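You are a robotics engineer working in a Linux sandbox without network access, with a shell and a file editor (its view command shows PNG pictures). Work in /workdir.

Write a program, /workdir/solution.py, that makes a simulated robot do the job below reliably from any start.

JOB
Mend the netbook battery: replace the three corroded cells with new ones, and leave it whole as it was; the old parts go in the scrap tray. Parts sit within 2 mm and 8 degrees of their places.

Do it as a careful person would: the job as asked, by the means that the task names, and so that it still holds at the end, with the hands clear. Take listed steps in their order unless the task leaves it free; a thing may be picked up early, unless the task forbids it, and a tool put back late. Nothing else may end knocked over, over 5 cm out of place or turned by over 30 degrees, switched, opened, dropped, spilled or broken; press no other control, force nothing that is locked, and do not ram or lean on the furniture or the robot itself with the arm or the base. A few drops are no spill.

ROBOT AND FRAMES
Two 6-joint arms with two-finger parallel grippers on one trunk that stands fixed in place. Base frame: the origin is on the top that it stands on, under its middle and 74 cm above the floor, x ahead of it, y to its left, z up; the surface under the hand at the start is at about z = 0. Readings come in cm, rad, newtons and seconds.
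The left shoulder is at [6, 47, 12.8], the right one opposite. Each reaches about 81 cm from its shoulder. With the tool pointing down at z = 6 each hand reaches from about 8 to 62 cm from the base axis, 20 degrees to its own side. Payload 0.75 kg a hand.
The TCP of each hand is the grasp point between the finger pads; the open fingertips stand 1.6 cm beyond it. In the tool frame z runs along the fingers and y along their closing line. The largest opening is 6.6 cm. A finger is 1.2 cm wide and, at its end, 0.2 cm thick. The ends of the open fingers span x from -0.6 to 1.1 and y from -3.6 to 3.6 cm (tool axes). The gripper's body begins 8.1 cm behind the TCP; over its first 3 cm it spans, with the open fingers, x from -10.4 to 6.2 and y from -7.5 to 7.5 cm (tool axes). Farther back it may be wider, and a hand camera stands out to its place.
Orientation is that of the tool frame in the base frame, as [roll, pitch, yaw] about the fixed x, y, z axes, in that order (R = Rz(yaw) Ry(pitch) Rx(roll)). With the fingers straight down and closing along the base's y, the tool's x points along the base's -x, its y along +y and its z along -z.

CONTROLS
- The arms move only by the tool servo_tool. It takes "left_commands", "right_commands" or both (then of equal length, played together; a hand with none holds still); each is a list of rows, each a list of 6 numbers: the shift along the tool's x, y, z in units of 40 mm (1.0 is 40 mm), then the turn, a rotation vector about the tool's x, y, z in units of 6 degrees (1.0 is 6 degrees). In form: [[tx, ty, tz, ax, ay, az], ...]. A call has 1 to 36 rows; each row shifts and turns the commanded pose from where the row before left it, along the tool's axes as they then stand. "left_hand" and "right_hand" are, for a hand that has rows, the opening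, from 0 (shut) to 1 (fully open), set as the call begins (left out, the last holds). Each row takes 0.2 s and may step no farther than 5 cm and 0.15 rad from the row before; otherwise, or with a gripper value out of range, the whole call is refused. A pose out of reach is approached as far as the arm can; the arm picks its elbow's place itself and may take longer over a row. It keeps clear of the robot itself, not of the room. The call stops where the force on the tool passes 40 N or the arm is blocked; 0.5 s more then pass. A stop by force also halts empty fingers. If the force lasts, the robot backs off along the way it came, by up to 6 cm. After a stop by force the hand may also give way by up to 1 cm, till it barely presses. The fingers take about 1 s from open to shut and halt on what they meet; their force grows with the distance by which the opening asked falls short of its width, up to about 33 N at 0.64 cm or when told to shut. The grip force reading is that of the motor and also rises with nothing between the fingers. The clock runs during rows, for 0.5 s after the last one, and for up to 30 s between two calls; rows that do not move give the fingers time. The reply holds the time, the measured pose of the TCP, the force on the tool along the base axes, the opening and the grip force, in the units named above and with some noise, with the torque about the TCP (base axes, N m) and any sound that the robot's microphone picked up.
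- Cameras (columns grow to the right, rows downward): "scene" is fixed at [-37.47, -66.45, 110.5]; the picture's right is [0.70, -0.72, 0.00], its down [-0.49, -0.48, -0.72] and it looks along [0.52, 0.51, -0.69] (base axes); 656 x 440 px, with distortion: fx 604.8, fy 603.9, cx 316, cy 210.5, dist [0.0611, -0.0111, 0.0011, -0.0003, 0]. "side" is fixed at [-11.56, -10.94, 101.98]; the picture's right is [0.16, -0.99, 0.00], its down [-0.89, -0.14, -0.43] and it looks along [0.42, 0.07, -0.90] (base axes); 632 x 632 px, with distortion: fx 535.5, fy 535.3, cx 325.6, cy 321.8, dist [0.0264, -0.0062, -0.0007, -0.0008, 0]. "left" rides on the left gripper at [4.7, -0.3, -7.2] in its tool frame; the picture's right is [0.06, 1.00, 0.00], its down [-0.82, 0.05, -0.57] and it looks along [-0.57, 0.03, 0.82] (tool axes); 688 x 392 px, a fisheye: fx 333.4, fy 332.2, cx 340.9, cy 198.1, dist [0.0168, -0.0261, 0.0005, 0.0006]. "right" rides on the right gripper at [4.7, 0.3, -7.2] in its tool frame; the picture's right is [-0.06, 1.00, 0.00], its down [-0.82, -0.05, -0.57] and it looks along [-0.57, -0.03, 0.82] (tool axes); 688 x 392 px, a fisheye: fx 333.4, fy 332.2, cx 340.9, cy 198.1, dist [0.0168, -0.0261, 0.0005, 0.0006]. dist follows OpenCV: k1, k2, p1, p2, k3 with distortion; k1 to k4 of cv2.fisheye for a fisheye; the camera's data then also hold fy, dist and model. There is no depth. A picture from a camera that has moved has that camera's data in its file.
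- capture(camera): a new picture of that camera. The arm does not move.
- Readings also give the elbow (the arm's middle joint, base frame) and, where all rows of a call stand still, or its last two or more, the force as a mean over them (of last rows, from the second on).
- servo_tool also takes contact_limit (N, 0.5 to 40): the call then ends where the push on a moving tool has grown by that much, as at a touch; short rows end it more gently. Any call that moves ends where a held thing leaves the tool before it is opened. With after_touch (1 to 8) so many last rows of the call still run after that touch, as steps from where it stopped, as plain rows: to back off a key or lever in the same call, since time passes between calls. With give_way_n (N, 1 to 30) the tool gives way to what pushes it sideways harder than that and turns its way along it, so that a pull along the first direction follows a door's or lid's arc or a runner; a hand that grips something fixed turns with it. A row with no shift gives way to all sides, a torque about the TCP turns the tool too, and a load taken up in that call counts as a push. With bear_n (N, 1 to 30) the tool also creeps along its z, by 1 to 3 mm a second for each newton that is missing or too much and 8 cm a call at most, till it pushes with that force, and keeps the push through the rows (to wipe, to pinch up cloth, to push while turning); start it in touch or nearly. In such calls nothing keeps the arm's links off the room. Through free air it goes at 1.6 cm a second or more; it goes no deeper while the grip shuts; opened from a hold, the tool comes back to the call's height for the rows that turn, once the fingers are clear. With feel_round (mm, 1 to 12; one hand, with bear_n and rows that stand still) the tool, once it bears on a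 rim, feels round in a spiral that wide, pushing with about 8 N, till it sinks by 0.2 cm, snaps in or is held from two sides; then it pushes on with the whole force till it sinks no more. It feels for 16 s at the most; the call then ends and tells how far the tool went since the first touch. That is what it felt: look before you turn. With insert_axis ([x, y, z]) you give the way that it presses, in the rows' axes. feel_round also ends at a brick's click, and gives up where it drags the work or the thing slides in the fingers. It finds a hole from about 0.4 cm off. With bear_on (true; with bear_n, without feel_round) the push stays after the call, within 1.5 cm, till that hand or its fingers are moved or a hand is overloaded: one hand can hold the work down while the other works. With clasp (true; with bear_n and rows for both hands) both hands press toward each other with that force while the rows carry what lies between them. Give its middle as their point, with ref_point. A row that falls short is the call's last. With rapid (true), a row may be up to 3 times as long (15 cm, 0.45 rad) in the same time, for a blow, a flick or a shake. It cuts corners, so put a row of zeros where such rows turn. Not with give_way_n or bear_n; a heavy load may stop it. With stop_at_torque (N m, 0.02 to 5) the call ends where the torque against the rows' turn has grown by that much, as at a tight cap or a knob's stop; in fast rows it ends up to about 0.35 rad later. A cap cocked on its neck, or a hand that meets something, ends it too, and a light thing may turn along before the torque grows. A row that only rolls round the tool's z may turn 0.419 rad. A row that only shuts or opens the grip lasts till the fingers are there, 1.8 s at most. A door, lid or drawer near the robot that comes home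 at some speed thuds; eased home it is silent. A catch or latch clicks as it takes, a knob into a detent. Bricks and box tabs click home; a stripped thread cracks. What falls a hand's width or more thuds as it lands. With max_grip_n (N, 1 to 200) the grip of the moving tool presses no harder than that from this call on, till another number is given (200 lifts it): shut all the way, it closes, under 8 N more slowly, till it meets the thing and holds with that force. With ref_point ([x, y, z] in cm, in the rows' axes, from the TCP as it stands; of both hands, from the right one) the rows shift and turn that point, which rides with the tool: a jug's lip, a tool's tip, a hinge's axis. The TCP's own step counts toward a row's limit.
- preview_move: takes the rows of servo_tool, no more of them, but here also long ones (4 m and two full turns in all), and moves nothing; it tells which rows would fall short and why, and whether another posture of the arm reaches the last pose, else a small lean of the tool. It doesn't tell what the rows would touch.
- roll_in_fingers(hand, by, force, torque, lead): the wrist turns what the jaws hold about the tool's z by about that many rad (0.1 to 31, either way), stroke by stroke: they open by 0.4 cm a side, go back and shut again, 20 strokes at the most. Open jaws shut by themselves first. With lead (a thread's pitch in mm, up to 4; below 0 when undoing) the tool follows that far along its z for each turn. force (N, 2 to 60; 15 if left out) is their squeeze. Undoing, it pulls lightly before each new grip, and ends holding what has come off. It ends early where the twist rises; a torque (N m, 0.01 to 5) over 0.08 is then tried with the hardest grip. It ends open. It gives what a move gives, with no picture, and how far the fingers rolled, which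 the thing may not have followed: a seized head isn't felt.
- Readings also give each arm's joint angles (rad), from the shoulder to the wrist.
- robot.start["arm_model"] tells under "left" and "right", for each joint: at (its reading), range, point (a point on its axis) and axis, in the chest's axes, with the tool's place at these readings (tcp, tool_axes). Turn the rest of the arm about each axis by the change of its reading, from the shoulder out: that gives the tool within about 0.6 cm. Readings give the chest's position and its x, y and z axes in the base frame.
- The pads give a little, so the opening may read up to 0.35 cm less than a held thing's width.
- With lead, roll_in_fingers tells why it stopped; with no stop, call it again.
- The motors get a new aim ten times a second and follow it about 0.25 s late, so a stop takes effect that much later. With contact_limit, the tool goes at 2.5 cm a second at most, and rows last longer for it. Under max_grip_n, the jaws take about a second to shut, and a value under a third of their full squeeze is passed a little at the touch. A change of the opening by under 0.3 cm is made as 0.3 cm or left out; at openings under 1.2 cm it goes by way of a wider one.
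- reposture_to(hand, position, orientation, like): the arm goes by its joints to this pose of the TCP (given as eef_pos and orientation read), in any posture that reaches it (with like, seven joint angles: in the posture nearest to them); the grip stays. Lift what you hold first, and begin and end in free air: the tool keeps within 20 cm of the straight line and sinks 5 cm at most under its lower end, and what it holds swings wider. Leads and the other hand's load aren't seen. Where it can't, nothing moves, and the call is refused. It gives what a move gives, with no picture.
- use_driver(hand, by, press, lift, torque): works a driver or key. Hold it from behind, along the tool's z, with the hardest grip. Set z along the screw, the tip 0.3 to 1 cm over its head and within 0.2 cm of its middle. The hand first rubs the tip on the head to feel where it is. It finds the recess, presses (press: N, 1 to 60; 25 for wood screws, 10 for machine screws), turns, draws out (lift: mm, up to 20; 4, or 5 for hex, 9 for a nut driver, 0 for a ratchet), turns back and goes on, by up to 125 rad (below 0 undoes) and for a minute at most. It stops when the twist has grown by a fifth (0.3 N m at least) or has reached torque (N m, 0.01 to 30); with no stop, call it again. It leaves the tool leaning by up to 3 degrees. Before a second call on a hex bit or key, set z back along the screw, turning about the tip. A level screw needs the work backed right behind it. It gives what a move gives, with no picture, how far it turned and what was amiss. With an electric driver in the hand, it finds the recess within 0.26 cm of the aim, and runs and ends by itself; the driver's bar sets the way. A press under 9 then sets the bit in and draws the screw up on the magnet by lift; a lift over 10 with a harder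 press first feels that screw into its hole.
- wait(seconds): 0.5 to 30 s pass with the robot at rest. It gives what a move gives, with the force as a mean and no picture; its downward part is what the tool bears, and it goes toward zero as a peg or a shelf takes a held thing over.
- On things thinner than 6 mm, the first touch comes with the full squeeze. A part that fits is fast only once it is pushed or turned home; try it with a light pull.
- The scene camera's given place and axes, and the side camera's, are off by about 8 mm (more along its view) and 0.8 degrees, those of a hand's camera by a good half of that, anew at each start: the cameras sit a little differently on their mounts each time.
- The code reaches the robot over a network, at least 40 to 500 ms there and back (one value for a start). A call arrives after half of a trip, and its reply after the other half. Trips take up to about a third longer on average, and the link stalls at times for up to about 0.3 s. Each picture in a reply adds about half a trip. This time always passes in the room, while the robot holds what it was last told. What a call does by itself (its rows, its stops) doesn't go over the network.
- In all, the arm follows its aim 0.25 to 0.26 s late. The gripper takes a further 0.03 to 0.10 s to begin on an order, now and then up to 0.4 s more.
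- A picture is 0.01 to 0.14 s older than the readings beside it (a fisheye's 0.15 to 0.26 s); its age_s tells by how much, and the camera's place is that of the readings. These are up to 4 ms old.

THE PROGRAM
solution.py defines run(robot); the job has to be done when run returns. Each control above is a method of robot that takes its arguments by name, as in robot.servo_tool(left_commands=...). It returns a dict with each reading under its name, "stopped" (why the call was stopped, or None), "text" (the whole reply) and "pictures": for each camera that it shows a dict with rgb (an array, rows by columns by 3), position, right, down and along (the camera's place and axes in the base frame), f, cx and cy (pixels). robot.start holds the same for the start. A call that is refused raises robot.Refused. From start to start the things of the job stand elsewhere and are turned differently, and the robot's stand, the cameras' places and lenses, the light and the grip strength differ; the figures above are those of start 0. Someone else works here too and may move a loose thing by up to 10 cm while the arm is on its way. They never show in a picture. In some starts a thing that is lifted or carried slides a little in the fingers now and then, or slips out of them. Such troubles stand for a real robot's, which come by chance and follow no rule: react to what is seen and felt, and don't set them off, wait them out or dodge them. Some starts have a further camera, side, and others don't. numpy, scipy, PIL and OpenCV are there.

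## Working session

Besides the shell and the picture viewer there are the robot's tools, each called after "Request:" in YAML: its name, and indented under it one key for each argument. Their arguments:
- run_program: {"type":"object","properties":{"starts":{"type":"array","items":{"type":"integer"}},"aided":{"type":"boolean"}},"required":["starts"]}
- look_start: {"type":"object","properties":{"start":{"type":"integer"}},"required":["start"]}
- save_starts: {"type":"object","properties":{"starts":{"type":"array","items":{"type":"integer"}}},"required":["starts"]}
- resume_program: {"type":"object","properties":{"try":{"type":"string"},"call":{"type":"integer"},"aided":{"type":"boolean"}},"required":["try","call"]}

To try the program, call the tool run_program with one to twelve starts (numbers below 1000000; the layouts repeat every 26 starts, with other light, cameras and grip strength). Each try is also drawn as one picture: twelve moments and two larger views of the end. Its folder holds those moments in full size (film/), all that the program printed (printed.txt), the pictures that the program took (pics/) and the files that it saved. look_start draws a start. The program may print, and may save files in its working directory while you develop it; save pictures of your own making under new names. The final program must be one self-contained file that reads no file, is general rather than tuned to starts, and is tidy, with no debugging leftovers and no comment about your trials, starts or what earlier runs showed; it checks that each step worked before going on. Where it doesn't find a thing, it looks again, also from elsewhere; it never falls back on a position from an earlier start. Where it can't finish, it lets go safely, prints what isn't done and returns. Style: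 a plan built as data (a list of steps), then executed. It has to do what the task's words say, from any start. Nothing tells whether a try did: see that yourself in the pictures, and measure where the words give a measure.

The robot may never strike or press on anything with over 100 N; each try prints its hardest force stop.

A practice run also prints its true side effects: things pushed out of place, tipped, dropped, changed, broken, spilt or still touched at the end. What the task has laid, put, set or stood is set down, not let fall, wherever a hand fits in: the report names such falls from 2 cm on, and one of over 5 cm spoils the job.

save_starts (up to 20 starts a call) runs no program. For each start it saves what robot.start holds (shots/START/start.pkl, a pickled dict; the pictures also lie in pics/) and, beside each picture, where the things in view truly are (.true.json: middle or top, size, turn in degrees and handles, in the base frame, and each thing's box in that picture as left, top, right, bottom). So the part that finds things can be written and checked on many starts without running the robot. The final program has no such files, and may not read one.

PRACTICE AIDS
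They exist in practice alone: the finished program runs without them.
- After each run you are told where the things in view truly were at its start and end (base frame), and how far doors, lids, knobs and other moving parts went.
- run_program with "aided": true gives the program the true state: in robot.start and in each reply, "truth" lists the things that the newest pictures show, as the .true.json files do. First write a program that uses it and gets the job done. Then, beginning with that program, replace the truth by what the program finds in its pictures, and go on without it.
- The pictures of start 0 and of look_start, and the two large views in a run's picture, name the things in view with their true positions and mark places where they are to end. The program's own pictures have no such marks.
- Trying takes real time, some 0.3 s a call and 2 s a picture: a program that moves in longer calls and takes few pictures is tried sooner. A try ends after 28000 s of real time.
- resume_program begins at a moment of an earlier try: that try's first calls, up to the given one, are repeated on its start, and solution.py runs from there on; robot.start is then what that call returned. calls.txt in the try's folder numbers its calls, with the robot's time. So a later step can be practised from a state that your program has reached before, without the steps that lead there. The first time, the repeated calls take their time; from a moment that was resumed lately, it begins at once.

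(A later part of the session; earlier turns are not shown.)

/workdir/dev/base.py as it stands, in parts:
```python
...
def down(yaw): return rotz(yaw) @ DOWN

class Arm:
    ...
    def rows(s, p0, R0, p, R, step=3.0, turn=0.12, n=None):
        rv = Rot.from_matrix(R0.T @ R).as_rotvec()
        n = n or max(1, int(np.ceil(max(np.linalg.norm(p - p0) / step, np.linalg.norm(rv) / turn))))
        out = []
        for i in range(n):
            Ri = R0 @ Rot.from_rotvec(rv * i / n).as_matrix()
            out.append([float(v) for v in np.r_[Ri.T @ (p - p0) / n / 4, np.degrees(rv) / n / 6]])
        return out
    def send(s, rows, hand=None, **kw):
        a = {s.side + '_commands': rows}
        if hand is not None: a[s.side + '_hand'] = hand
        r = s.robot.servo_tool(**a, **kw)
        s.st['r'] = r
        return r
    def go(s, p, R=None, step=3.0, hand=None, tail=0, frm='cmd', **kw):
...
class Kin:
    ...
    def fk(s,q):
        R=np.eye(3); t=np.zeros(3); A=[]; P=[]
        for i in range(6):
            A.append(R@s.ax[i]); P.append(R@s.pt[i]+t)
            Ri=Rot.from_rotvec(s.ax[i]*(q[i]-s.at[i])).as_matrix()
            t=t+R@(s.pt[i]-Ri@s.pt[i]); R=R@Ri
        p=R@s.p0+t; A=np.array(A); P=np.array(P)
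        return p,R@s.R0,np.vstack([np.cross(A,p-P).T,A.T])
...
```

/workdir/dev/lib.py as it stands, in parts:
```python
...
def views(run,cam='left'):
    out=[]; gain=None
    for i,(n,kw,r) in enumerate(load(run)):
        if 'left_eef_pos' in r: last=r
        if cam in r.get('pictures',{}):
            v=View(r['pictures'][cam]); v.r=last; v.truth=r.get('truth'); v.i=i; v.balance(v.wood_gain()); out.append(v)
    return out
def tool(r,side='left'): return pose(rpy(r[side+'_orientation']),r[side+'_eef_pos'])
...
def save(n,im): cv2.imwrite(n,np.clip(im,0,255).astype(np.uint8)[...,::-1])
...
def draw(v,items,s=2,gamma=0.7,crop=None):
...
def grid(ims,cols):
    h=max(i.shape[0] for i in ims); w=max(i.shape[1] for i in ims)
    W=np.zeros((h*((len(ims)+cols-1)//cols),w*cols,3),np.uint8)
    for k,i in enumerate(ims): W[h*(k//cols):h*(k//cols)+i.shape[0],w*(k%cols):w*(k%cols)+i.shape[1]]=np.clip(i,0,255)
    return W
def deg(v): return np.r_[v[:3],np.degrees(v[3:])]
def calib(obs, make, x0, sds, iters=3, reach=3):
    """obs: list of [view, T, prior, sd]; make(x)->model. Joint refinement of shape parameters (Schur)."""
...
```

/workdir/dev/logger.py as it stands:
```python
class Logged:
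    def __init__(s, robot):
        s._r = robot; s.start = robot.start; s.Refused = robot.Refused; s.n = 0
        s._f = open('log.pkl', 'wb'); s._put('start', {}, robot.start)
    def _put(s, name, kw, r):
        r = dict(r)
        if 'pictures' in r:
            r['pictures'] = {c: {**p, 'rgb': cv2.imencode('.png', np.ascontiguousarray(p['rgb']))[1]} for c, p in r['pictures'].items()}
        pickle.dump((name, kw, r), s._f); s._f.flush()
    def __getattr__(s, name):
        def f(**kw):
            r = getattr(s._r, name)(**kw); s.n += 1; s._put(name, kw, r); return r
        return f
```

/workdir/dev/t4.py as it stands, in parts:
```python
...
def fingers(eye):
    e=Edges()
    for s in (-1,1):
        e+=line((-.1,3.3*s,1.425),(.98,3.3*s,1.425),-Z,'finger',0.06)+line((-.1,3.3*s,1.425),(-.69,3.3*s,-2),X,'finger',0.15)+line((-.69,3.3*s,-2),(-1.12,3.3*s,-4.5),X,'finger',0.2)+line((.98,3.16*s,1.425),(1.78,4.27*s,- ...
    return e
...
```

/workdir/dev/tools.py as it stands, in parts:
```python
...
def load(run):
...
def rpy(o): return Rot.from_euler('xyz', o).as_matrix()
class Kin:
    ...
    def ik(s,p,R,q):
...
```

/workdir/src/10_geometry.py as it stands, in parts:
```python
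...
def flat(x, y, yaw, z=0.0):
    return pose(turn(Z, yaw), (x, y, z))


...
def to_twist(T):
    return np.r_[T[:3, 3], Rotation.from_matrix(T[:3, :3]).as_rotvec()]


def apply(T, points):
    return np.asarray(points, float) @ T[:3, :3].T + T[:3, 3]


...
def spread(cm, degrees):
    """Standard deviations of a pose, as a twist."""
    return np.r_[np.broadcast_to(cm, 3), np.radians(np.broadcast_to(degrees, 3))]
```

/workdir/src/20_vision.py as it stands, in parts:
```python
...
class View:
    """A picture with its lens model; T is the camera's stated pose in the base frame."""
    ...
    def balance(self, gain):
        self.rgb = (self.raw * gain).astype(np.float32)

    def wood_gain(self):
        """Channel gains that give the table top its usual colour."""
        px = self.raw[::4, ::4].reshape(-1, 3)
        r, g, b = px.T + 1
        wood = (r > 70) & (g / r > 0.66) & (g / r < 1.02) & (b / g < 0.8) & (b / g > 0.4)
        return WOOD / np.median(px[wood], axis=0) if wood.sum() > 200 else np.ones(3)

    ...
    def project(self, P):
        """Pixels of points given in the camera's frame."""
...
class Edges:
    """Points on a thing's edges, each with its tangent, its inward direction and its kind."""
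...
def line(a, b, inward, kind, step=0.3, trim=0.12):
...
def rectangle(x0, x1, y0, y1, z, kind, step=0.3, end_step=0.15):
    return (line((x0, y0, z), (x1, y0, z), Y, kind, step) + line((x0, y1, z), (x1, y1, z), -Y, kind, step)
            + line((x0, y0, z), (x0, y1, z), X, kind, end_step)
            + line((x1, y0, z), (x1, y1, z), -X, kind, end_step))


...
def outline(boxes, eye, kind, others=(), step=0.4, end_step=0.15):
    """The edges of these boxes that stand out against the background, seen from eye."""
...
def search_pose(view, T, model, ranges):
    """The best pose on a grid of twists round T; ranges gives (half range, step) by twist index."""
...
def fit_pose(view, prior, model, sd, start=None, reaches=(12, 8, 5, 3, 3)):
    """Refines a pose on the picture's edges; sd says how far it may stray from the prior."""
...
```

View /workdir/view/a.png

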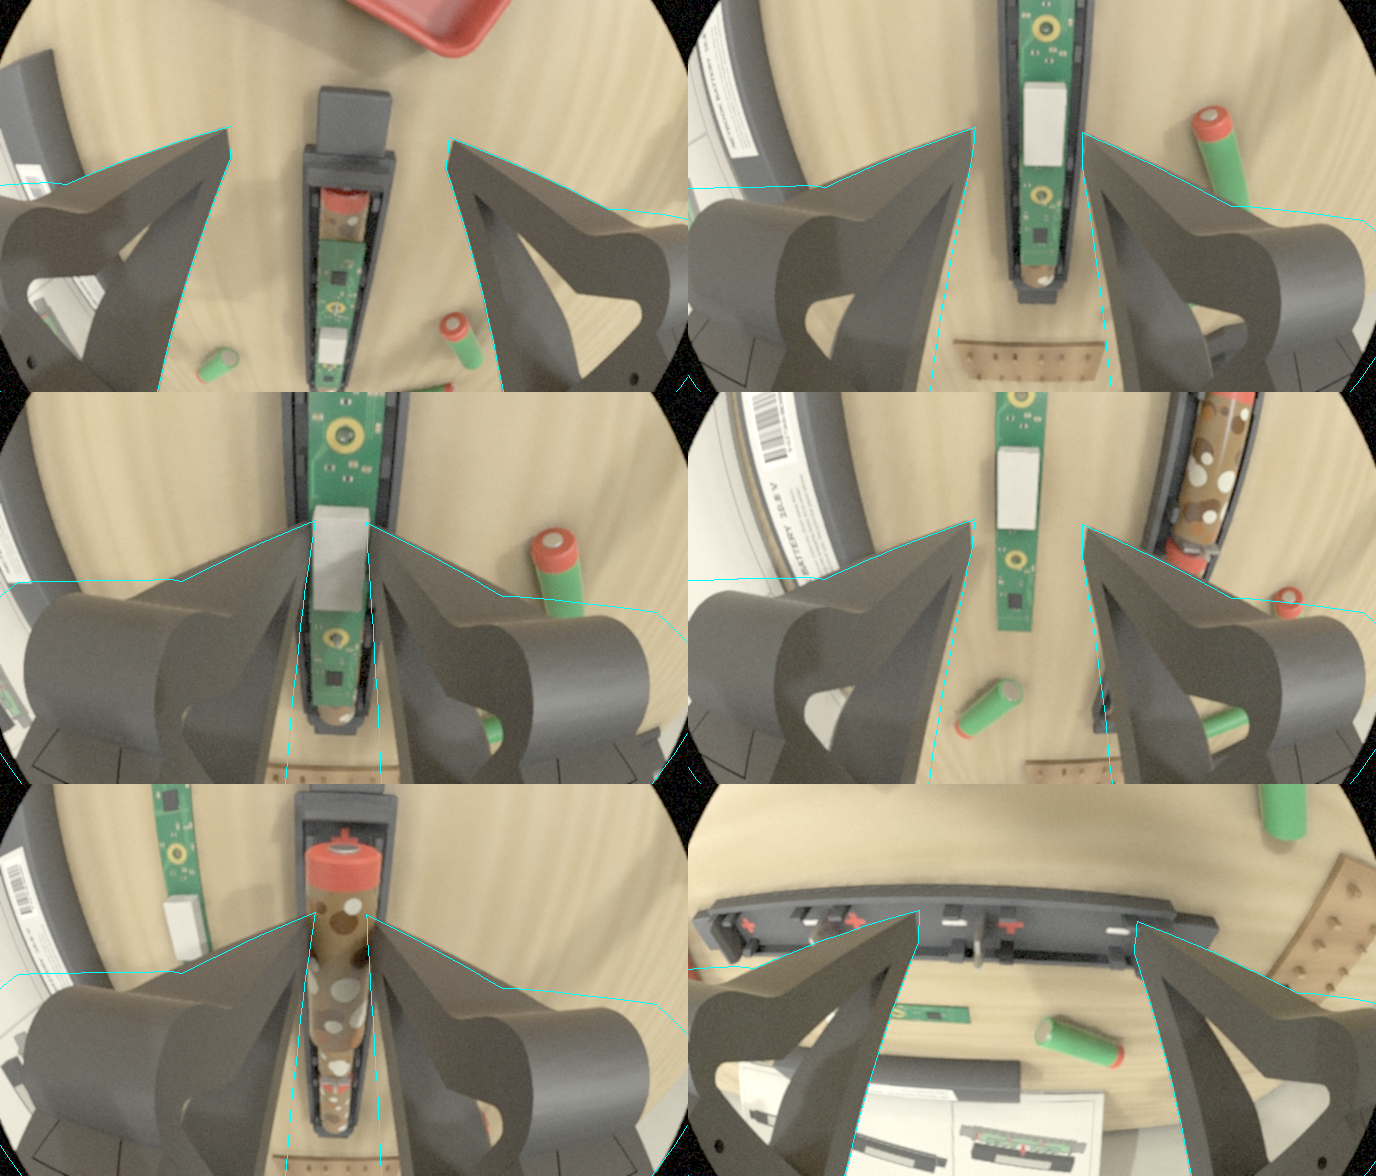

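```bash
cd /workdir; cat > src/25_hand.py <<'E'
# ---------------------------------------------------------------- the hand as its camera sees it

TIP = np.array([0.44, 0.0, 1.45])  # middle of the fingertips, in the tool frame
FINGER_SHAPE = np.array([(-0.1, 0, 1.425), (0.98, -0.14, 1.425), (1.78, 0.97, -2), (2.1, 1.5, -3.5),
                         (2.4, 1.4, -3.9), (2.5, 4.4, -4.3), (2.5, 6, -6), (-1.5, 6, -7), (-1.5, 0, -7),
                         (-1.12, 0, -4.5), (-0.69, 0, -2)])


def open_fingers(eye):
    edges = Edges()
    for side in (-1, 1):
        tip, top, back, root, knee = (FINGER_SHAPE[[0, 1, 2, 9, 10]] + 3.3 * Y) * (1, side, 1)
        edges += (line(tip, tip + 1.08 * X, -Z, "finger", 0.06) + line(tip, knee, X, "finger", 0.15)
                  + line(knee, root, X, "finger", 0.2) + line(top, back, -X, "finger", 0.15))
    return edges


def fit_mount(view, stated):
    """The camera's true pose in the tool frame, from a picture of the open fingers."""
    found = search_pose(view, inv(stated), open_fingers, {0: (1.4, 0.08), 1: (1.2, 0.08), 2: (1.6, 0.12)})
    fit = fit_pose(view, inv(stated), open_fingers, spread(0.4, 0.4), found)
    return inv(fit.T), fit.share


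def finger_mask(view, mount, opening):
    mask = np.zeros(view.raw.shape[:2], np.uint8)
    rim = np.concatenate([np.linspace(a, b, 6)[:-1] for a, b in zip(FINGER_SHAPE, np.roll(FINGER_SHAPE, -1, 0))])
    for side in (-1, 1):
        uv = view.project(apply(inv(mount), (rim + opening / 2 * Y) * (1, side, 1)))
        cv2.fillPoly(mask, [np.rint(uv).astype(np.int32)], 1)
    return cv2.dilate(mask, np.ones((5, 5))) > 0
E
cat >> dev/lib.py <<'E'
def hand_views(run,start=None,side='left'):
    """views with calibrated mount; v.tool = reading pose, v.mount"""
    L=load(run); st=L[0][2] if start is None else pickle.load(open(f'shots/{start}/start.pkl','rb'))
    v0=View(st['pictures'][side]); v0.balance(v0.wood_gain()); stated=inv(tool(st,side))@v0.T
    m,share=fit_mount(v0,stated)
    V=views(run,side)
    for v in V:
        v.mount=m; v.tool=v.T@inv(stated); v.T=v.tool@m; v.hidden=finger_mask(v,m,v.r[side+'_opening']); v.q=np.array(v.r[side+'_joint angles'])[[0,1,3,4,5,6]]; v.start=st
    return V
E
cat > dev/t5.py <<'E'
from lib import *
def make(x):
    hx,hy,ex,ey,ez,lx0,lx1,ly0,ly1=x
    B=[box(hx,hy,(0,3.4)),box((hx-.1,ex),ey,(0,ez)),box((-ex,-hx+.1),ey,(0,ez))]
    return lambda eye: outline(B,eye,'dark')+rectangle(lx0,lx1,ly0,ly1,3.4,'white')
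x=[11.1,1.8,13.6,1.35,.7,-6,6,-1.4,1.4]
obs=[]
for s in (0,26,52):
    for v in hand_views(f'runs/007_start{s}')[1:]:
        P=inv(v.T)@flat(25.6,18,-90)
        T=search_pose(v,P,make(x),{0:(2,.2),1:(2,.1),5:(.08,.01)})
        f=fit_pose(v,P,make(x),spread(1,3),T); 
        obs.append([v,f.T,P,spread(1,3)])
x=calib(obs,make,x,[.003,.003,.3,.3,.3,.3,.3,.3,.3],4,5); x=calib(obs,make,x,[.003,.003,.3,.3,.3,.3,.3,.3,.3],3,3)
for o in obs[::3]:
    f=fit_pose(o[0],o[2],make(x),o[3],o[1]); print(deg(to_twist(inv(flat(25.6,18,-90))@o[0].T@f.T)),'%.2f'%f.share,f.count,deg(f.sd))
save('view/a.png',grid([draw(o[0],[(o[1],make(x))],1.8,crop=(220,0,470,392)) for o in (obs[0],obs[12],obs[20])],3))
E
time python3 dev/t5.py
```

```text
x [11.103  1.783 13.6    1.292  0.867 -6.154  6.033 -1.342  1.321] mad 0.328
x [11.103  1.78  13.622  1.292  0.869 -6.172  6.013 -1.339  1.315] mad 0.123
x [11.103  1.779 13.632  1.292  0.867 -6.176  6.004 -1.338  1.313] mad 0.127
x [11.103  1.779 13.635  1.292  0.866 -6.176  6.002 -1.338  1.313] mad 0.127
sd [0.003 0.001 0.035 0.005 0.022 0.006 0.005 0.001 0.001]
x [11.104  1.777 13.637  1.291  0.87  -6.171  6.008 -1.337  1.312] mad 0.123
x [11.104  1.776 13.637  1.29   0.871 -6.171  6.009 -1.337  1.312] mad 0.123
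x [11.104  1.776 13.637  1.29   0.871 -6.17   6.009 -1.337  1.312] mad 0.123
sd [0.003 0.001 0.035 0.005 0.023 0.006 0.005 0.001 0.001]
[ 0.379 -0.828  0.185 -1.751 -1.702  2.064] 1.00 186 [0.046 0.065 0.061 1.141 0.314 0.089]
[ 0.373 -0.82   0.189 -1.592 -1.682  2.036] 1.00 190 [0.046 0.068 0.059 1.194 0.305 0.086]
[ 0.386 -0.802  0.21  -1.765 -1.721  2.047] 1.00 187 [0.045 0.067 0.06  1.176 0.313 0.087]
[-0.011 -0.927 -0.039 -2.15  -1.619  2.049] 1.00 309 [0.019 0.025 0.022 0.446 0.118 0.057]
[-0.008 -0.989 -0.065 -2.298 -1.583  1.964] 1.00 313 [0.022 0.022 0.023 0.383 0.118 0.057]
[-0.027 -0.913 -0.016 -2.124 -1.575  2.08 ] 1.00 312 [0.02  0.022 0.02  0.396 0.107 0.053]
[ 0.091 -0.854  0.041 -2.203 -1.58   2.203] 1.00 286 [0.023 0.011 0.028 0.235 0.136 0.059]
[ 0.126 -0.795  0.058 -1.544 -1.635  2.223] 1.00 287 [0.016 0.01  0.022 0.213 0.122 0.06 ]
[ 0.089 -0.828  0.086 -1.802 -1.645  2.242] 1.00 289 [0.02  0.01  0.025 0.222 0.131 0.058]
[ 0.119 -0.754  0.063 -1.56  -1.602  2.292] 1.00 284 [0.015 0.01  0.021 0.21  0.12  0.058]
[ 0.367 -0.759  0.218 -1.313 -1.483  1.706] 1.00 193 [0.049 0.065 0.065 1.139 0.315 0.087]
[ 0.392 -0.805  0.25  -1.731 -1.384  1.647] 1.00 206 [0.047 0.062 0.063 1.077 0.217 0.088]
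[ 0.327 -0.699  0.247 -1.087 -1.43   1.791] 1.00 185 [0.046 0.066 0.063 1.115 0.304 0.09 ]
[-0.062 -0.88  -0.038 -1.74  -1.501  1.753] 1.00 311 [0.019 0.024 0.021 0.423 0.113 0.055]
[-0.094 -0.817  0.012 -1.652 -1.474  1.893] 1.00 316 [0.017 0.017 0.017 0.306 0.092 0.051]
[-0.136 -0.846 -0.009 -1.694 -1.432  1.849] 1.00 313 [0.017 0.022 0.019 0.385 0.102 0.053]
[ 0.032 -0.762  0.093 -0.964 -1.255  1.874] 0.99 304 [0.019 0.01  0.024 0.211 0.125 0.06 ]
[-0.036 -0.758  0.103 -1.034 -1.251  2.014] 0.97 308 [0.012 0.01  0.017 0.207 0.098 0.05 ]
[ 0.044 -0.757  0.131 -1.113 -1.325  1.973] 0.96 279 [0.021 0.011 0.026 0.222 0.134 0.058]
[ 0.411 -0.849  0.222 -1.876 -0.929  2.185] 1.00 181 [0.044 0.063 0.056 1.103 0.29  0.088]
[ 0.366 -0.916  0.195 -1.929 -0.999  2.311] 1.00 181 [0.044 0.061 0.06  1.076 0.302 0.091]
[ 0.371 -0.837  0.231 -1.515 -0.996  2.18 ] 1.00 182 [0.044 0.061 0.059 1.07  0.292 0.089]
[-0.037 -1.007  0.14  -2.868 -0.9    2.365] 0.98 293 [0.013 0.037 0.018 0.656 0.106 0.053]
[-0.089 -1.003  0.021 -2.367 -0.968  2.21 ] 1.00 310 [0.017 0.022 0.018 0.396 0.096 0.057]
[-0.018 -0.886  0.191 -2.291 -1.235  1.9  ] 1.00 308 [0.016 0.026 0.018 0.457 0.103 0.052]
[ 0.284 -0.865  0.194 -1.644 -1.243  2.131] 1.00 287 [0.019 0.011 0.026 0.216 0.137 0.062]
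[ 0.193 -0.906  0.148 -1.866 -1.232  2.161] 1.00 288 [0.024 0.01  0.029 0.221 0.142 0.058]
[ 0.147 -0.837  0.164 -1.901 -1.218  2.287] 1.00 288 [0.018 0.009 0.022 0.205 0.119 0.053]
real	0m52.597s
user	0m56.221s
sys	0m1.840s
```

```bash
cd /workdir; cat dev/id3.py; python3 - <<'E'
import pickle
st=pickle.load(open('shots/0/start.pkl','rb'))
print(st.keys()); print(st['arm_model']['left']); print(st['text'][:1500])
E
head -c 1800 runs/008_start0/printed.txt; grep -n "" runs/008_start0/calls.txt | sed -n 1,8p | cut -c1-250
```

```text
import sys; sys.path.insert(0,'dev')
from tools import *
from scipy.optimize import least_squares
np.set_printoptions(precision=2, suppress=True, linewidth=190)
log=load('runs/007_start52')
for n,kw,r in log[1:]:
    if n=='servo_tool' and len(kw.get('left_commands',[]))==29: print([l for l in r['text'].split('\n') if not l.startswith(('right','left_','chest'))])
for run in ['runs/007_start0','runs/007_start26','runs/007_start52']:
  log=load(run); st=log[0][2]
  for side in ['left','right']:
    K=Kin(st,side)
    calls=[(kw,r) for n,kw,r in log[1:] if n=='servo_tool' and side+'_commands' in kw][:30]
    Q=[];TW=[];TT=[]
    for kw,r in calls:
        p=np.array(r[side+'_eef_pos']); R=rpy(r[side+'_orientation'])
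        q=K.ik(p,R,np.array(r[side+'_joint angles'])[K.k]); Q.append(q)
        _,_,J=K.fk(q); F=np.array(r[side+'_contact_force']); T=np.array(r[side+'_wrist_torque'])
        w=p-R[:,2]*20
        Jw=J[:3]+np.cross(J[3:].T,w-p).T
        TW.append(np.r_[-(Jw.T@F)[:3]/100,-(J[3:].T@T)[3:]]); TT.append(-(J[:3].T@F)[:3]/100)
    Q=np.array(Q);TW=np.array(TW);TT=np.array(TT)
    def D(x):
        pc=np.array(st[side+'_eef_pos'])+x[:3]; Rc=Rot.from_rotvec(x[3:]).as_matrix()@rpy(st[side+'_orientation']); out=[]
        for (kw,r),q in zip(calls,Q):
            for row in kw[side+'_commands']:
                pc=pc+Rc@np.array(row[:3])*4; Rc=Rc@Rot.from_rotvec(np.radians(np.array(row[3:])*6)).as_matrix()
            out.append(K.ik(pc,Rc,q)-q)
        return np.array(out)
    d=D(np.zeros(6))
    print(run,side)
    for j in range(6):
        a=np.polyfit(d[:,j],TW[:,j],1); s='  j%d wrist-centre k %.0f off %.2f res %.2f rng %s'%(j,a[0],a[1],np.std(TW[:,j]-np.polyval(a,d[:,j])),np.percentile(TW[:,j],[0,100]))
        if j<3:
            a=np.polyfit(d[:,j],TT[:,j],1); s+='   tcp k %.0f off %.2f res %.2f'%(a[0],a[1],np.std(TT[:,j]-np.polyval(a,d[:,j])))
        print(s, 'drange',np.percentile(d[:,j],[0,100])*1e3)
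    if side=='left' and run.endswith('52'):
        dq=np.diff(Q,axis=0,prepend=Q[:1])
        for a,b,c in zip(dq,d,TW): print(np.round(a*1e3).astype(int),np.round(b*1e3).astype(int),c)
dict_keys(['stopped', 'text', 'clock', 'left_eef_pos', 'left_orientation', 'left_contact_force', 'left_wrist_torque', 'left_opening', 'left_grip_force', 'left_joint angles', 'left_elbow', 'right_eef_pos', 'right_orientation', 'right_contact_force', 'right_wrist_torque', 'right_opening', 'right_grip_force', 'right_joint angles', 'right_elbow', 'chest position', 'chest axes', 'pictures', 'arm_model'])
{'at': [0.31294, -0.16842, 0.0, 1.62159, -0.00087, 1.701, 0.31311], 'range': [[-3.05433, 3.05433], [-1.81514, 1.22173], [0.0, 0.0], [0.03491, 3.10669], [-3.05433, 3.05433], [-1.8326, 2.19911], [-3.05433, 3.05433]], 'point': [[6.0, 47.0, -4.8], [6.0, 47.0, 0.0], [6.0, 47.0, 0.0], [6.8, 46.74, 30.58], [25.7, 40.63, 32.92], [35.15, 37.57, 34.1], [35.02, 37.62, 23.62]], 'axis': [[0.0, 0.0, -1.0], [0.3079, 0.9514, 0.0], [0.0, 0.0, 0.0], [0.3079, 0.9514, 0.0], [-0.9449, 0.3058, -0.1173], [0.3078, 0.9515, 0.0008], [0.0117, -0.0046, 0.9999]], 'slides': [False, False, False, False, False, False, False], 'tcp': [34.92, 37.66, 14.12], 'tool_axes': [[-0.9999, -0.0011, 0.0109], [-0.0011, 1.0, 0.0047], [-0.0109, 0.0046, -0.9999]]}
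clock: 0.0
left_eef_pos: [34.91, 37.65, 26.92]
left_orientation: [3.136, -0.011, -3.14]
left_contact_force: [0.3, -0.4, -0.3]
left_wrist_torque: [-0.05, 0.0, -0.02]
left_opening: 6.6
left_grip_force: 0.1
left_joint angles: [0.312, -0.169, 0.0, 1.621, 0.0, 1.702, 0.312]
left_elbow: [6.79, 46.7, 43.41]
right_eef_pos: [39.57, -46.99, 20.36]
right_orientation: [-3.14, -0.013, -3.138]
right_contact_force: [0.2, -1.3, -0.2]
right_wrist_torque: [0.01, 0.0, -0.01]
right_opening: 6.6
right_grip_force: 0.1
right_joint angles: [0.002, -0.066, 0.0, 1.73, -0.002, 1.491, -0.003]
right_elbow: [10.0, -47.0, 43.1]
chest position: [-0.01, 0.0, 12.81]
chest axes: [[1.0, 0.0, 0.0], [0.0, 1.0, 0.0], [0.0, 0.0, 1.0]]
over right t 3.6 p [25.21 -8.73 15.46] p-pc [-0.39 -0.73 -0.54] rot [-1.52 -0.29  0.09] F [-4.7 -6.6 -0.8] w 0.0 g 24.3 stop None []
over right t 6.7 p [25.38  4.9   5.3 ] p-pc [ 0.08  0.03 -0.83] rot [-0.72  0.4  -0.32] F [ 5.8 11.9 -3.8] w 0.0 g 24.6 stop None []
over right t 11.1 p [25.27  4.68  2.7 ] p-pc [-0.03 -0.19 -0.23] rot [-0.37  0.11 -0.09] F [-2.8 -4.1  0.9] w 0.0 g 24.2 stop None []
touch right t 12.4 p [25.19  4.84  2.24] p-pc [-0.11 -0.03 -0.69] rot [-0.2   0.23  0.21] F [1.2 0.  4.5] w 0.0 g 24.9 stop None []
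press right t 13.7 p [25.14  4.78  1.86] p-pc [-0.16 -0.09 -1.07] rot [-0.32 -0.12  0.72] F [-0.1  0.9  8.7] w 0.0 g 24.7 stop None []
[0.27, -0.14, -0.16]
press right t 15.0 p [25.15  4.76  1.86] p-pc [-0.15 -0.11 -1.07] rot [-0.66 -0.52  1.29] F [-1.1 -0.7 17.5] w 0.0 g 24.6 stop None []
[0.28, 0.07, -0.06]
press right t 16.1 p [25.16  4.74  1.85] p-pc [-0.14 -0.13 -1.08] rot [-0.77 -0.81  1.46] F [ 3.3  3.7 25.7] w 0.0 g 23.9 stop None []
[0.23, 0.31, 0.08]
press right t 17.3 p [25.16  4.73  1.85] p-pc [-0.14 -0.14 -1.08] rot [-0.87 -1.1   1.8 ] F [ 4.6  8.3 31.8] w 0.0 g 24.5 stop None []
[0.34, 0.24, -0.1]
press right t 18.7 p [25.13  4.75  1.86] p-pc [-0.17 -0.12 -1.07] rot [-1.04 -1.33  1.86] F [-1.9 -0.8  0.8] w 0.0 g 24.1 stop stopped in row 2 (right hand): the force on the tool passed its limit at 52 N (the readings are from after the stop); the commanded pose is now the measured one []
[0.14, -0.37, -0.13]
press right t 19.9 p [25.14  4.74  1.88] p-pc [-0.16 -0.13 -1.05] rot [-1.09 -1.51  2.08] F [-0.6  0.5  7.7] w 0.0 g 24.8 stop None []
[0.18, 0.01, -0.17]
    T battery lid [25.6, 18.0, 2.2] [22.2, 3.6, 2.5] -90.0 0 [0.9, 3.4]
    T battery case [25.6, 18.0, 1.4] [27.2, 3.6, 2.8] -90.0 0 [0.0, 2.8]
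case left t 23.8 p [26.18 14.2  12.371:1 3.6 s servo_tool
2:2 5.7 s servo_tool
3:3 6.7 s servo_tool
4:4 6.9 s capture
5:5 8.0 s servo_tool
6:6 9.0 s servo_tool
7:7 10.0 s servo_tool
8:8 11.1 s servo_tool
```

```bash
cd /workdir; cat > dev/id4.py <<'E'
import sys; sys.path.insert(0,'dev')
from tools import *
for run in ['runs/007_start0','runs/007_start26']:
  log=load(run); st=log[0][2]
  for side in ['left']:
    K=Kin(st,side)
    calls=[(kw,r) for n,kw,r in log[1:] if n=='servo_tool' and side+'_commands' in kw][:30]
    pc=np.array(st[side+'_eef_pos']); Rc=rpy(st[side+'_orientation']); q0=np.array(st[side+'_joint angles'])[K.k]
    for kw,r in calls:
        p=np.array(r[side+'_eef_pos']); R=rpy(r[side+'_orientation'])
        q=K.ik(p,R,np.array(r[side+'_joint angles'])[K.k])
        for row in kw[side+'_commands']:
            pc=pc+Rc@np.array(row[:3])*4; Rc=Rc@Rot.from_rotvec(np.radians(np.array(row[3:])*6)).as_matrix()
        e=K.ik(pc,Rc,q)-q
        print(len(kw[side+'_commands']),sum(not any(x) for x in kw[side+'_commands']),' '.join('%5d'%v for v in (q-q0)*1e3),' | ',' '.join('%5.1f'%v for v in e*1e3)); q0=q
    print()
E
python3 dev/id4.py
```

```text
16 2   668   196   286    -2  -493  2240  |   -3.8   6.0  -7.8   3.2   0.2  -6.8
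1 0     0    35   -22    -1    16     1  |  -10.0   2.8  -9.0  15.0   4.8 -10.8
5 4   -21   -21     4    29   -11   -63  |   -9.6 -16.8   6.5  12.1  -3.6 -11.4
3 2    16     0     0   -30    -2    28  |   -2.3  -6.7  -3.4   8.3  -2.7  -4.3
3 2   -10     0     4    26    12    34  |   -0.3 -13.1   8.3   8.6  -1.4   0.8
3 2   -16    -6     1    -6    -8   -36  |   -3.6 -13.7   4.6  10.3  -4.7  -7.4
5 4    22     0    -1   -11     1    16  |    4.1 -11.7   4.6   5.2  -2.4  -1.1
5 4    -1    -1     2     3   -14   -19  |   -2.6   1.4   5.1   9.9  -7.7  -7.0
5 4   -26     0    28    -2   -36   -21  |   -2.4 -13.3  11.9   4.3 -11.2  -5.0
1 0    21    -5    11   -19     0    28  |    8.2 -16.9  12.2   2.4  -2.8   3.9
1 0    21    22   -71   -13    74    25  |    3.4   4.3  -8.2   6.3   3.8  -1.0
5 4   -16    -4    34    11   -29     3  |   -3.5 -22.2  13.6  13.0 -11.0  -2.7
5 4   -34     0     0     4     1   -25  |   -7.4 -16.4   8.8  14.1  -8.9  -8.1
5 4    23   -24    12    21    -2    25  |   -2.3 -18.1   8.2  16.7  -3.6  -5.2
5 4    23    34   -49   -47    26    45  |    7.7   1.9  -5.1   3.3   0.7   5.5
5 2    99   226  -193    26   -35    58  |    0.0  -3.1   0.6  11.5 -10.0  -0.9
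1 0    -9    13   -20    10    27   -26  |   -8.7  -2.2   0.4  14.8  -2.9 -11.9
1 0     7     1   -20    -4    19     1  |    1.6 -15.7   0.8   4.3  -3.7  -4.1
3 2    21     4     0   -40   -22    79  |   -2.3  -2.4   2.0   8.4  -4.3  -5.0
5 4    10     0    39    18   -37   -25  |    3.5 -26.5  13.8  10.9  -9.3  -5.8
1 0   -37    22   -32     9     3   -15  |   -4.3   1.2  -4.1  18.1  -4.0  -8.2
5 4     0     0     0    27    22   -29  |   -0.2 -24.2   7.0  12.1   2.5  -9.3
1 0    -7   -27     7     3     8   -29  |   -1.2 -26.5  11.1  12.4  -0.6  -8.7
1 0    12    -3    17   -35   -40    58  |    6.2 -21.4   9.7   2.0  -4.3   5.8
1 0    21   -15     3   -20    34    13  |    4.1 -26.0   9.9   7.1   3.7  -0.2
5 4    -8     0    -1    20   -11     8  |   -2.8 -22.4   2.5  14.9  -4.0  -4.1
5 4   -24     9     2     0   -37   -20  |    0.1  -0.7   8.6   9.4  -8.2  -1.5
5 4    -6     0   -29    17    82   -50  |   -5.7  -4.5  -9.0  16.4   2.7  -9.2
1 0    24    -8    45    15   -43    35  |   -2.4 -23.9   7.3  15.0  -5.6  -4.1
3 2   -14    15   -30    13    -9   -19  |   -3.2   2.9  -9.9  15.1  -5.3  -4.1

16 2   770   116   455    -5  -592  2346  |    1.6   5.8  -0.8   7.6  -0.2  -2.9
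1 0    -1    33   -13     5    13     0  |   -2.5   4.3 -11.2  12.5   7.5  -4.5
5 4   -16   -20     6    23   -12   -59  |   -6.8 -16.4   2.1  15.9   0.6  -9.9
3 2    16    -1     1   -29    -1    29  |    0.7  -5.3  -9.0  11.3   1.1  -3.4
3 2     0     0     0    20    14    43  |   -7.0 -12.2   7.7  18.3   0.8  -7.3
3 2   -19    -1     2    -1    -7   -36  |   -7.0 -17.1   2.9  14.2  -2.9 -16.2
5 4    19    -1     1    -7    -1     4  |    2.8 -13.1   0.3   5.9   2.5   2.3
5 4     0    -1     3     0   -17    -7  |   -5.3  -0.0  -0.3  14.2   0.7 -16.2
5 4   -32     0    31    -5   -36   -31  |    0.7 -13.9   3.7  11.9  -3.3  -3.8
1 0    27    -4    10   -13     2    32  |    5.9 -18.1   4.6   4.4   3.5   0.8
1 0    23    17   -72   -14    76    28  |   -0.3   7.3 -14.7   8.6   7.6  -6.6
5 4   -15    -7    38    11   -35     5  |   -7.8 -16.1   2.4  16.2  -1.5 -10.3
5 4   -43     0     0     8     0   -36  |   -3.3 -11.4  -2.4  13.0   2.7  -4.7
5 4    21   -24    10    26     0    22  |    3.6 -13.6  -1.5  11.3   5.5   0.7
5 4    36    36   -53   -59    33    63  |    0.3   4.1 -10.6   9.9   2.7  -6.1
5 2    95   222  -184    25   -43    59  |   -2.5   3.1 -14.5  19.1   0.3 -13.3
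1 0    -1     0    -1     0    -1    -1  |  -19.6  17.0 -34.3  32.2  36.3 -49.0
1 0     0     0     0     0     0     0  |   -1.6   4.9 -53.9  17.4  55.2 -40.2
3 2     7    18    -5   -30   -15    69  |    8.0   4.3 -47.3  11.9  48.3 -31.0
5 4    24     0    32    13   -34   -19  |   -0.5 -20.4 -27.6  19.7  41.1 -38.4
1 0   -46    25   -29    21    -2   -20  |    0.9   3.9 -47.8  14.4  52.8 -35.2
5 4     2     0    -1    23    29   -32  |    1.8 -22.2 -35.5  12.4  51.7 -32.9
1 0     0   -32    12     4     3   -25  |   -5.3 -18.9 -37.1  11.9  54.1 -35.9
1 0    11     0    11   -38   -30    67  |    3.2 -17.4 -31.9   4.2  41.0 -31.0
1 0    19   -15     6   -22    30     9  |    2.5 -22.4 -34.4  11.4  53.8 -33.3
5 4    -9    -4     0    25    -5     3  |   -3.0 -14.6 -42.3  13.9  39.6 -32.7
5 4   -25    15     0    -4   -47   -14  |    1.6   1.2 -35.0  13.8  45.4 -36.0
5 4    -6     1   -34    29    90   -67  |   -3.8  -3.9 -47.7   9.3  47.6 -26.7
1 0    26    -7    49     7   -53    48  |   -2.7 -23.9 -34.7  15.9  48.7 -34.1
3 2   -12    17   -37    13    -8   -17  |   -5.4   1.3 -45.0  16.3  48.7 -35.7
```

```bash
cd /workdir; python3 - <<'E'
import sys; sys.path.insert(0,'dev')
from tools import *
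import collections
seen=collections.Counter()
import glob,re
for run in sorted(glob.glob('runs/*')):
    try: log=load(run)
    except Exception as e: continue
    for i,(n,kw,r) in enumerate(log[1:]):
        t=' | '.join(l for l in r['text'].split('\n') if not l.startswith(('right_','left_','chest','clock')))
        key=re.sub(r'[-\d.]+','#',t)[:200]
        if not seen[key]: print(run,i,n,r['stopped'],'::',t[:400])
        seen[key]+=1
log=load('runs/007_start26')
for n,kw,r in log[28:36]: print(n,kw,r.get('clock'),r.get('left_eef_pos'),r.get('left_contact_force'),r['stopped'])
E
```

```text
runs/007_start0 0 servo_tool None :: left joints allow a turn about the tool's z of: [5.585, -0.349]
runs/007_start0 1 capture None :: taken
runs/007_start0 48 servo_tool None :: left hand out of reach, approached as far as the arm can: row 5 (row 5: joint 6 at its end (1 is at the shoulder); short by 0.6 cm and 0.122 rad) | left joints allow a turn about the tool's z of: [6.109, 0.0]
runs/007_start0 89 servo_tool None :: right joints allow a turn about the tool's z of: [3.84, -2.094]
runs/007_start26 26 servo_tool None :: left hand out of reach, approached as far as the arm can: row 1 (row 1: the arm would meet the other arm; short by 0.5 cm and 0.035 rad) | left joints allow a turn about the tool's z of: [5.585, -0.349]
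runs/008_start0 14 servo_tool stopped in row 2 (right hand): the force on the tool passed its limit at 52 N (the readings are from after the stop); the commanded pose is now the measured one :: right joints allow a turn about the tool's z of: [2.618, -3.491] | stops so far: 1, the hardest at 52 N | stopped in row 2 (right hand): the force on the tool passed its limit at 52 N (the readings are from after the stop); the commanded pose is now the measured one
runs/008_start0 15 servo_tool None :: right joints allow a turn about the tool's z of: [2.618, -3.491] | stops so far: 1, the hardest at 52 N
runs/008_start0 17 servo_tool None :: left joints allow a turn about the tool's z of: [5.411, -0.698] | stops so far: 1, the hardest at 52 N
runs/008_start0 28 servo_tool None :: left joints allow a turn about the tool's z of: [5.411, -0.698] | heard: pop | stops so far: 1, the hardest at 52 N
runs/009_start0 0 wait None :: stops so far: 1, the hardest at 52 N
capture {'camera': 'left'} None None None None
servo_tool {'left_commands': [[0.11124169763577349, 0.07923698168038638, -0.2637132497345344, 0.17862157021854153, 0.03705678023311997, 0.1351097343467139]]} 33.1 [25.67, 10.45, 8.73] [-5.2, 9.8, -0.3] None
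capture {'camera': 'left'} None None None None
servo_tool {'left_commands': [[0.08840246037468764, -0.03524868616774894, 0.19267525269529528, 0.3092867692346602, -0.11577753967337488, -0.4683201309270757], [0, 0, 0, 0, 0, 0], [0, 0, 0, 0, 0, 0]]} 34.9 [26.08, 10.2, 8.13] [-3.8, 7.6, 1.4] None
capture {'camera': 'left'} None None None None
servo_tool {'left_commands': [[-0.031415433340764465, 0.3168576579296084, 0.09884447453570785, -0.10819482569387408, 0.21353676265841923, 0.3422212125961484], [0, 0, 0, 0, 0, 0], [0, 0, 0, 0, 0, 0], [0, 0, 0, 0, 0, 0], [0, 0, 0, 0, 0, 0]]} 37.0 [24.79, 9.91, 7.23] [4.3, -9.1, -0.4] None
capture {'camera': 'left'} None None None None
servo_tool {'left_commands': [[0.06413567329395045, -0.49120088760408787, 0.19031300441304383, -0.16986455585585145, -0.014731797238829907, -0.32504227102365046]]} 38.4 [26.58, 9.88, 6.95] [-5.5, 9.2, -0.9] None
```

```bash
cd /workdir; cat > dev/e9.py <<'E'
def run(robot):
    robot = Logged(robot)
    st = {'r': robot.start}
    L = Arm(robot, 'left', st); Rr = Arm(robot, 'right', st); K = Kin(robot.start, 'left')
    Rr.go([30, -35, 22], down(0))
    L.go([25.6, 18, 9], down(90), tail=2)
    def qm(): return K.ik(L.p, L.R, np.array(st['r']['left_joint angles'])[K.k])
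    qa = K.ik(L.pc, L.Rc, qm()); q0 = qm()
    def step(d, n=1, tail=0):
        nonlocal qa
        qa = qa + d * 1e-3 * np.array([1, 1, -1, 1, 1, 1.]); p, R, _ = K.fk(qa)
        L.send(L.rows(L.pc, L.Rc, p, R, n=n) + [[0] * 6] * tail); L.pc, L.Rc = p, R
        q = qm(); print(d, n, ' '.join('%5.1f' % v for v in (q - q0) * 1e3), ' | ', ' '.join('%5.1f' % v for v in (qa - q) * 1e3), L.F)
    for i in range(22): step(2)
    for i in range(26): step(-2)
    for d in (30, 10, 10, -35, -10, -10, 35, 10, 10): step(d, 8)
    for d in (-35, -10, -10, 35, 10, 10): step(d, 1)
    for i in range(3): step(0, 1, 20)
E
cat dev/base.py dev/logger.py dev/e9.py > solution.py
```

```text
(no output)
```

Request:
run_program:
  starts: [0]
  aided: true

```text
start 0: the program ran to its end; ended at 95 s after 68 calls; force stops 0; side effects: none; picture: runs/011_start0/film.png
truly, at the start (base frame, cm): green cell middle [36.2, 26.8, 0.9], turned 53.0 degrees; green cell middle [17.1, 20.0, 0.9], turned -59.0 degrees; green cell middle [17.7, 31.1, 0.9], turned -153.0 degrees; battery lid middle [25.6, 18.0, 2.2], turned -90.0 degrees; scrap tray top [25.5, -5.8, 0.4], turned -118.0 degrees; cell rest middle [27.6, 41.5, 0.7], turned -90.0 degrees; battery case middle [25.6, 18.0, 1.4], turned -90.0 degrees; battery leaflet middle [56.0, 8.8, 13.3], turned -94.0 degrees
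truly, at the end (base frame, cm): green cell middle [36.2, 26.8, 0.9], turned 53.0 degrees; green cell middle [17.1, 20.0, 0.9], turned -59.0 degrees; green cell middle [17.7, 31.1, 0.9], turned -153.0 degrees; battery lid middle [25.6, 18.0, 2.2], turned -90.0 degrees; scrap tray top [25.5, -5.8, 0.4], turned -118.0 degrees; battery case middle [25.6, 18.0, 1.4], turned -90.0 degrees; scrap tray middle [25.5, -5.8, 1.2], turned -118.0 degrees; cell rest middle [27.6, 41.5, 0.7], turned -90.0 degrees; battery leaflet middle [56.0, 8.8, 13.3], turned -94.0 degrees
 -2.9 [  6.4 -10.9  -2. ]
-2 1   7.2  31.2 -17.5   4.1   4.5   6.4  |   -0.1 -14.7   0.7   6.0  -0.0  -0.9 [ 4.2 -6.9 -3. ]
-2 1   5.1  30.9 -17.9   1.3   7.0   5.6  |   -0.1 -16.4   3.0   6.8  -4.6  -2.1 [ 3.3 -5.7 -4.2]
-2 1   2.4  30.1 -17.5   1.0   6.1   5.0  |    0.7 -17.6   4.6   5.1  -5.7  -3.4 [ 3.3 -5.4 -4.5]
-2 1   2.8  28.1 -15.6  -3.5   1.2   5.4  |   -1.7 -17.5   4.7   7.6  -2.7  -5.8 [  7.4 -11.2  -1.3]
-2 1   0.3  24.8 -11.3  -3.5   0.1   4.9  |   -1.2 -16.3   2.4   5.6  -3.7  -7.4 [  6.2 -11.6  -0.8]
-2 1  -3.0  23.6 -10.5  -3.6   0.5   1.6  |    0.1 -17.1   3.6   3.7  -6.0  -6.1 [ 6.3 -9.  -2.2]
-2 1  -3.5  19.9  -7.6  -7.6  -6.1  -4.1  |   -1.4 -15.4   2.7   5.7  -1.4  -2.4 [  6.6 -10.5  -0.4]
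30 8  27.0  28.1 -25.0  11.1  18.8  27.2  |   -2.0   6.4  -9.9  17.0   3.7  -3.7 [-4.6  8.8 -1.5]
10 8  31.5  37.8 -40.7  28.3  34.4  34.6  |    3.6   6.8  -4.1   9.8  -1.9  -1.0 [-4.3  8.8 -1.7]
10 8  43.2  48.7 -46.0  37.4  38.9  48.6  |    1.9   5.8  -8.9  10.8   3.6  -5.0 [-5.7  8.  -1.5]
-35 8  10.4  39.2 -35.5   8.8  20.9   7.6  |   -0.3 -19.7  15.6   4.3 -13.4   0.9 [  5.9 -10.4  -1.1]
-10 8   0.9  25.7 -14.4  -1.2   1.3   2.5  |   -0.9 -16.2   4.6   4.3  -3.8  -4.0 [  7.2 -10.9  -0.6]
-10 8 -13.4  10.9  -0.7  -9.9 -11.7 -17.9  |    3.5 -11.4   0.8   3.1  -0.8   6.5 [ 7.  -9.6 -1.2]
35 8  23.3  27.2 -27.8  14.0  24.2  29.3  |    1.8   7.3  -7.1  14.1  -1.7  -5.8 [-3.8  8.5 -2.2]
10 8  28.3  35.5 -35.5  28.2  31.5  31.3  |    6.8   9.0  -9.3   9.9   1.0   2.2 [-4.6  6.8 -1.7]
10 8  39.2  48.0 -46.5  36.8  42.5  43.0  |    5.9   6.5  -8.3  11.3   0.0   0.6 [-5.1  9.3 -0.8]
-35 1   6.0  32.9 -20.3   8.8  12.1   5.2  |    4.1 -13.3   0.5   4.4  -4.6   3.3 [  6.4 -10.3  -0.7]
-10 1   0.1  21.5  -9.2  -7.9  -0.1   4.7  |   -0.1 -12.0  -0.7  11.0  -2.4  -6.1 [  6.5 -10.2  -0.2]
-10 1 -12.2  14.8  -5.7 -12.6  -3.7 -13.6  |    2.3 -15.3   5.8   5.7  -8.9   2.1 [ 6.4 -9.9 -0.4]
35 1  15.3  22.4 -21.5  17.1  19.9  17.0  |    9.7  12.1 -13.4  11.0   2.5   6.6 [-5.9  8.5 -1.3]
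10 1  27.7  35.2 -35.1  24.6  32.9  32.4  |    7.4   9.3  -9.8  13.6  -0.4   1.2 [-4.8  8.3 -1.3]
10 1  40.3  46.5 -46.0  32.2  44.5  42.1  |    4.7   8.0  -8.9  15.9  -2.1   1.4 [-5.1  8.9 -1. ]
0 1  41.4  48.1 -48.6  32.8  44.6  42.9  |    3.7   6.4  -6.3  15.3  -2.1   0.7 [-4.2  6.6 -1.6]
0 1  41.7  49.1 -50.3  32.8  45.3  43.3  |    3.4   5.4  -4.6  15.3  -2.8   0.3 [-2.9  6.3  0.3]
0 1  41.9  49.4 -50.6  32.8  45.4  43.4  |    3.2   5.1  -4.3  15.3  -2.9   0.2 [-2.1  4.3 -0.5]
```

```bash
cd /workdir; head -42 runs/011_start0/printed.txt
```

```text
2 1   3.8   8.9  -7.8   0.3   3.9   6.7  |    1.3   5.6  -7.1   7.8  -1.5  -3.1 [-5.3  8.4 -1.5]
2 1   3.7   9.2  -8.5   0.3   4.4   6.6  |    3.3   7.3  -8.4   9.8   0.1  -1.0 [-6.5  7.4 -1.8]
2 1   4.0   9.5  -9.3   0.3   4.8   6.9  |    5.0   9.0  -9.5  11.8   1.6   0.7 [-4.6  8.4 -1.5]
2 1   7.7  12.7 -13.5   0.5   9.5  12.4  |    3.4   7.8  -7.4  13.6  -1.1  -2.9 [-4.9  9.  -1.4]
2 1   8.4  16.5 -15.8   5.5  12.2  12.0  |    4.7   6.0  -7.1  10.6  -1.7  -0.4 [-5.2  7.5 -1.4]
2 1  10.0  17.9 -17.6   5.5  12.6  12.6  |    5.1   6.6  -7.3  12.6  -0.2   1.0 [-5.2  8.5 -1.6]
2 1  14.0  17.6 -19.1   5.5  14.4  16.6  |    3.1   8.9  -7.8  14.6   0.1  -1.0 [-4.4  9.1 -2.1]
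2 1  14.5  21.6 -23.1  13.0  18.8  15.9  |    4.6   6.9  -5.8   9.1  -2.4   1.7 [-4.7  8.7 -1.7]
2 1  17.0  23.7 -23.6  12.4  18.1  16.6  |    4.1   6.9  -7.3  11.7   0.4   3.0 [-5.   8.1 -1. ]
2 1  18.0  27.4 -25.1  18.1  19.0  20.2  |    5.0   5.1  -7.8   8.0   1.4   1.3 [-5.5  8.1 -1.2]
2 1  20.1  29.1 -27.4  18.2  19.6  23.3  |    4.9   5.4  -7.5  10.0   2.9   0.3 [-5.8  8.7 -1.8]
2 1  23.0  28.8 -27.3  18.2  19.8  26.2  |    4.0   7.8  -9.6  11.9   4.7  -0.6 [-2.6  5.7  0.6]
2 1  23.9  29.2 -27.8  19.3  20.4  29.6  |    5.1   9.4 -11.1  12.9   6.1  -2.1 [-3.7  6.1  0.4]
2 1  25.3  30.6 -28.9  22.7  20.8  30.5  |    5.8   9.9 -12.0  11.4   7.7  -0.9 [-4.   7.3 -1. ]
2 1  34.5  36.7 -32.5  22.3  24.7  42.0  |   -1.4   5.8 -10.4  13.8   5.7 -10.4 [-5.5  8.2 -0.6]
2 1  33.0  41.2 -36.4  27.3  28.2  38.5  |    2.0   3.3  -8.4  10.8   4.2  -4.9 [-5.6  7.2 -2. ]
2 1  33.3  41.9 -36.9  28.3  28.6  38.3  |    3.7   4.6 -10.0  11.9   5.9  -2.8 [-4.4  8.3 -1.4]
2 1  35.2  43.9 -40.9  31.5  33.5  40.9  |    3.9   4.6  -7.9  10.6   3.0  -3.3 [-5.7  9.  -1. ]
2 1  35.4  45.4 -41.4  33.3  33.6  38.3  |    5.7   5.1  -9.4  10.8   4.9   1.2 [-4.3  8.6 -1.4]
2 1  39.0  45.8 -43.8  33.5  35.5  41.9  |    4.1   6.7  -9.1  12.7   5.0  -0.4 [-4.8  8.7 -0.9]
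2 1  39.6  46.9 -43.7  38.3  36.7  44.5  |    5.5   7.6 -11.2   9.8   5.8  -0.9 [-4.3  8.4  0. ]
2 1  44.4  49.6 -45.7  37.1  39.9  47.9  |    2.7   6.9 -11.2  13.0   4.6  -2.4 [-3.4  8.7  0.5]
-2 1  45.1  51.8 -49.0  37.1  41.0  48.6  |    0.0   2.7  -5.9  11.0   1.5  -5.1 [-4.8  8.8 -1.7]
-2 1  45.4  51.9 -49.2  36.2  40.5  49.4  |   -2.4   0.6  -3.7   9.9  -0.1  -7.8 [-4.5  5.8 -1.6]
-2 1  45.3  52.0 -49.6  36.1  41.0  47.3  |   -4.2  -1.4  -1.3   8.0  -2.5  -7.7 [-4.7  6.  -1.4]
-2 1  40.6  52.4 -49.9  35.9  40.9  42.7  |   -1.5  -3.9   1.0   6.2  -4.4  -5.1 [ 0.8 -1.4  0. ]
-2 1  40.4  52.2 -49.5  35.9  40.8  42.5  |   -3.3  -5.7   2.7   4.2  -6.3  -7.0 [ 1.2 -1.3  0.9]
-2 1  37.5  51.2 -45.2  30.4  32.1  41.7  |   -2.4  -6.7   0.3   7.7   0.4  -8.1 [ 3.4 -8.1  1.2]
-2 1  34.3  51.2 -44.3  30.4  31.3  40.5  |   -1.3  -8.7   1.5   5.7  -0.9  -8.9 [ 4.2 -7.9 -0.4]
-2 1  31.6  51.1 -40.9  26.9  28.8  30.3  |   -0.5 -10.6   0.0   7.2  -0.4  -0.7 [ 5.4 -8.7 -0.2]
-2 1  28.0  51.0 -41.1  26.7  29.2  26.7  |    1.1 -12.4   2.2   5.4  -2.8   0.8 [ 4.7 -7.3 -0.2]
-2 1  27.7  50.5 -40.5  22.4  27.9  26.3  |   -0.7 -13.9   3.6   7.8  -3.4  -0.8 [ 5.5 -7.  -0.7]
-2 1  25.2  50.1 -40.0  22.3  27.7  25.8  |   -0.1 -15.6   5.1   5.8  -5.3  -2.2 [ 3.7 -6.2 -2.4]
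-2 1  22.5  50.4 -40.8  21.2  27.8  21.6  |    0.6 -17.9   7.9   4.9  -7.3  -0.0 [ 6.1 -8.4 -0.4]
-2 1  23.4  48.1 -34.9  17.4  18.4  22.0  |   -2.4 -17.6   4.1   6.7   0.1  -2.4 [  6.6 -11.1  -1. ]
-2 1  21.0  45.7 -33.2  16.5  18.6  21.9  |   -1.9 -17.2   4.3   5.6  -2.1  -4.4 [  6.3 -11.4  -1. ]
-2 1  15.2  45.4 -34.6  16.3  20.4  16.3  |    1.9 -18.8   7.7   3.8  -5.9  -0.7 [ 5.9 -7.7 -3.5]
-2 1  15.4  44.5 -33.5  14.4  19.0  17.3  |   -0.3 -20.0   8.7   3.7  -6.6  -3.7 [ 6.7 -9.4 -2.3]
-2 1  14.0  37.9 -25.2  10.3  10.1  17.6  |   -1.0 -15.3   2.3   5.8   0.3  -6.0 [  6.6 -11.2  -1.1]
-2 1   9.7  34.9 -22.0  10.2   9.9  13.3  |    1.4 -14.4   1.1   3.9  -1.5  -3.7 [  6.1 -11.1  -1.2]
-2 1   6.9  33.4 -20.7  10.2  10.2  10.5  |    2.2 -14.9   1.8   2.0  -3.7  -2.9 [  6.4 -10.9  -2. ]
-2 1   7.2  31.2 -17.5   4.1   4.5   6.4  |   -0.1 -14.7   0.7   6.0  -0.0  -0.9 [ 4.2 -6.9 -3. ]
```

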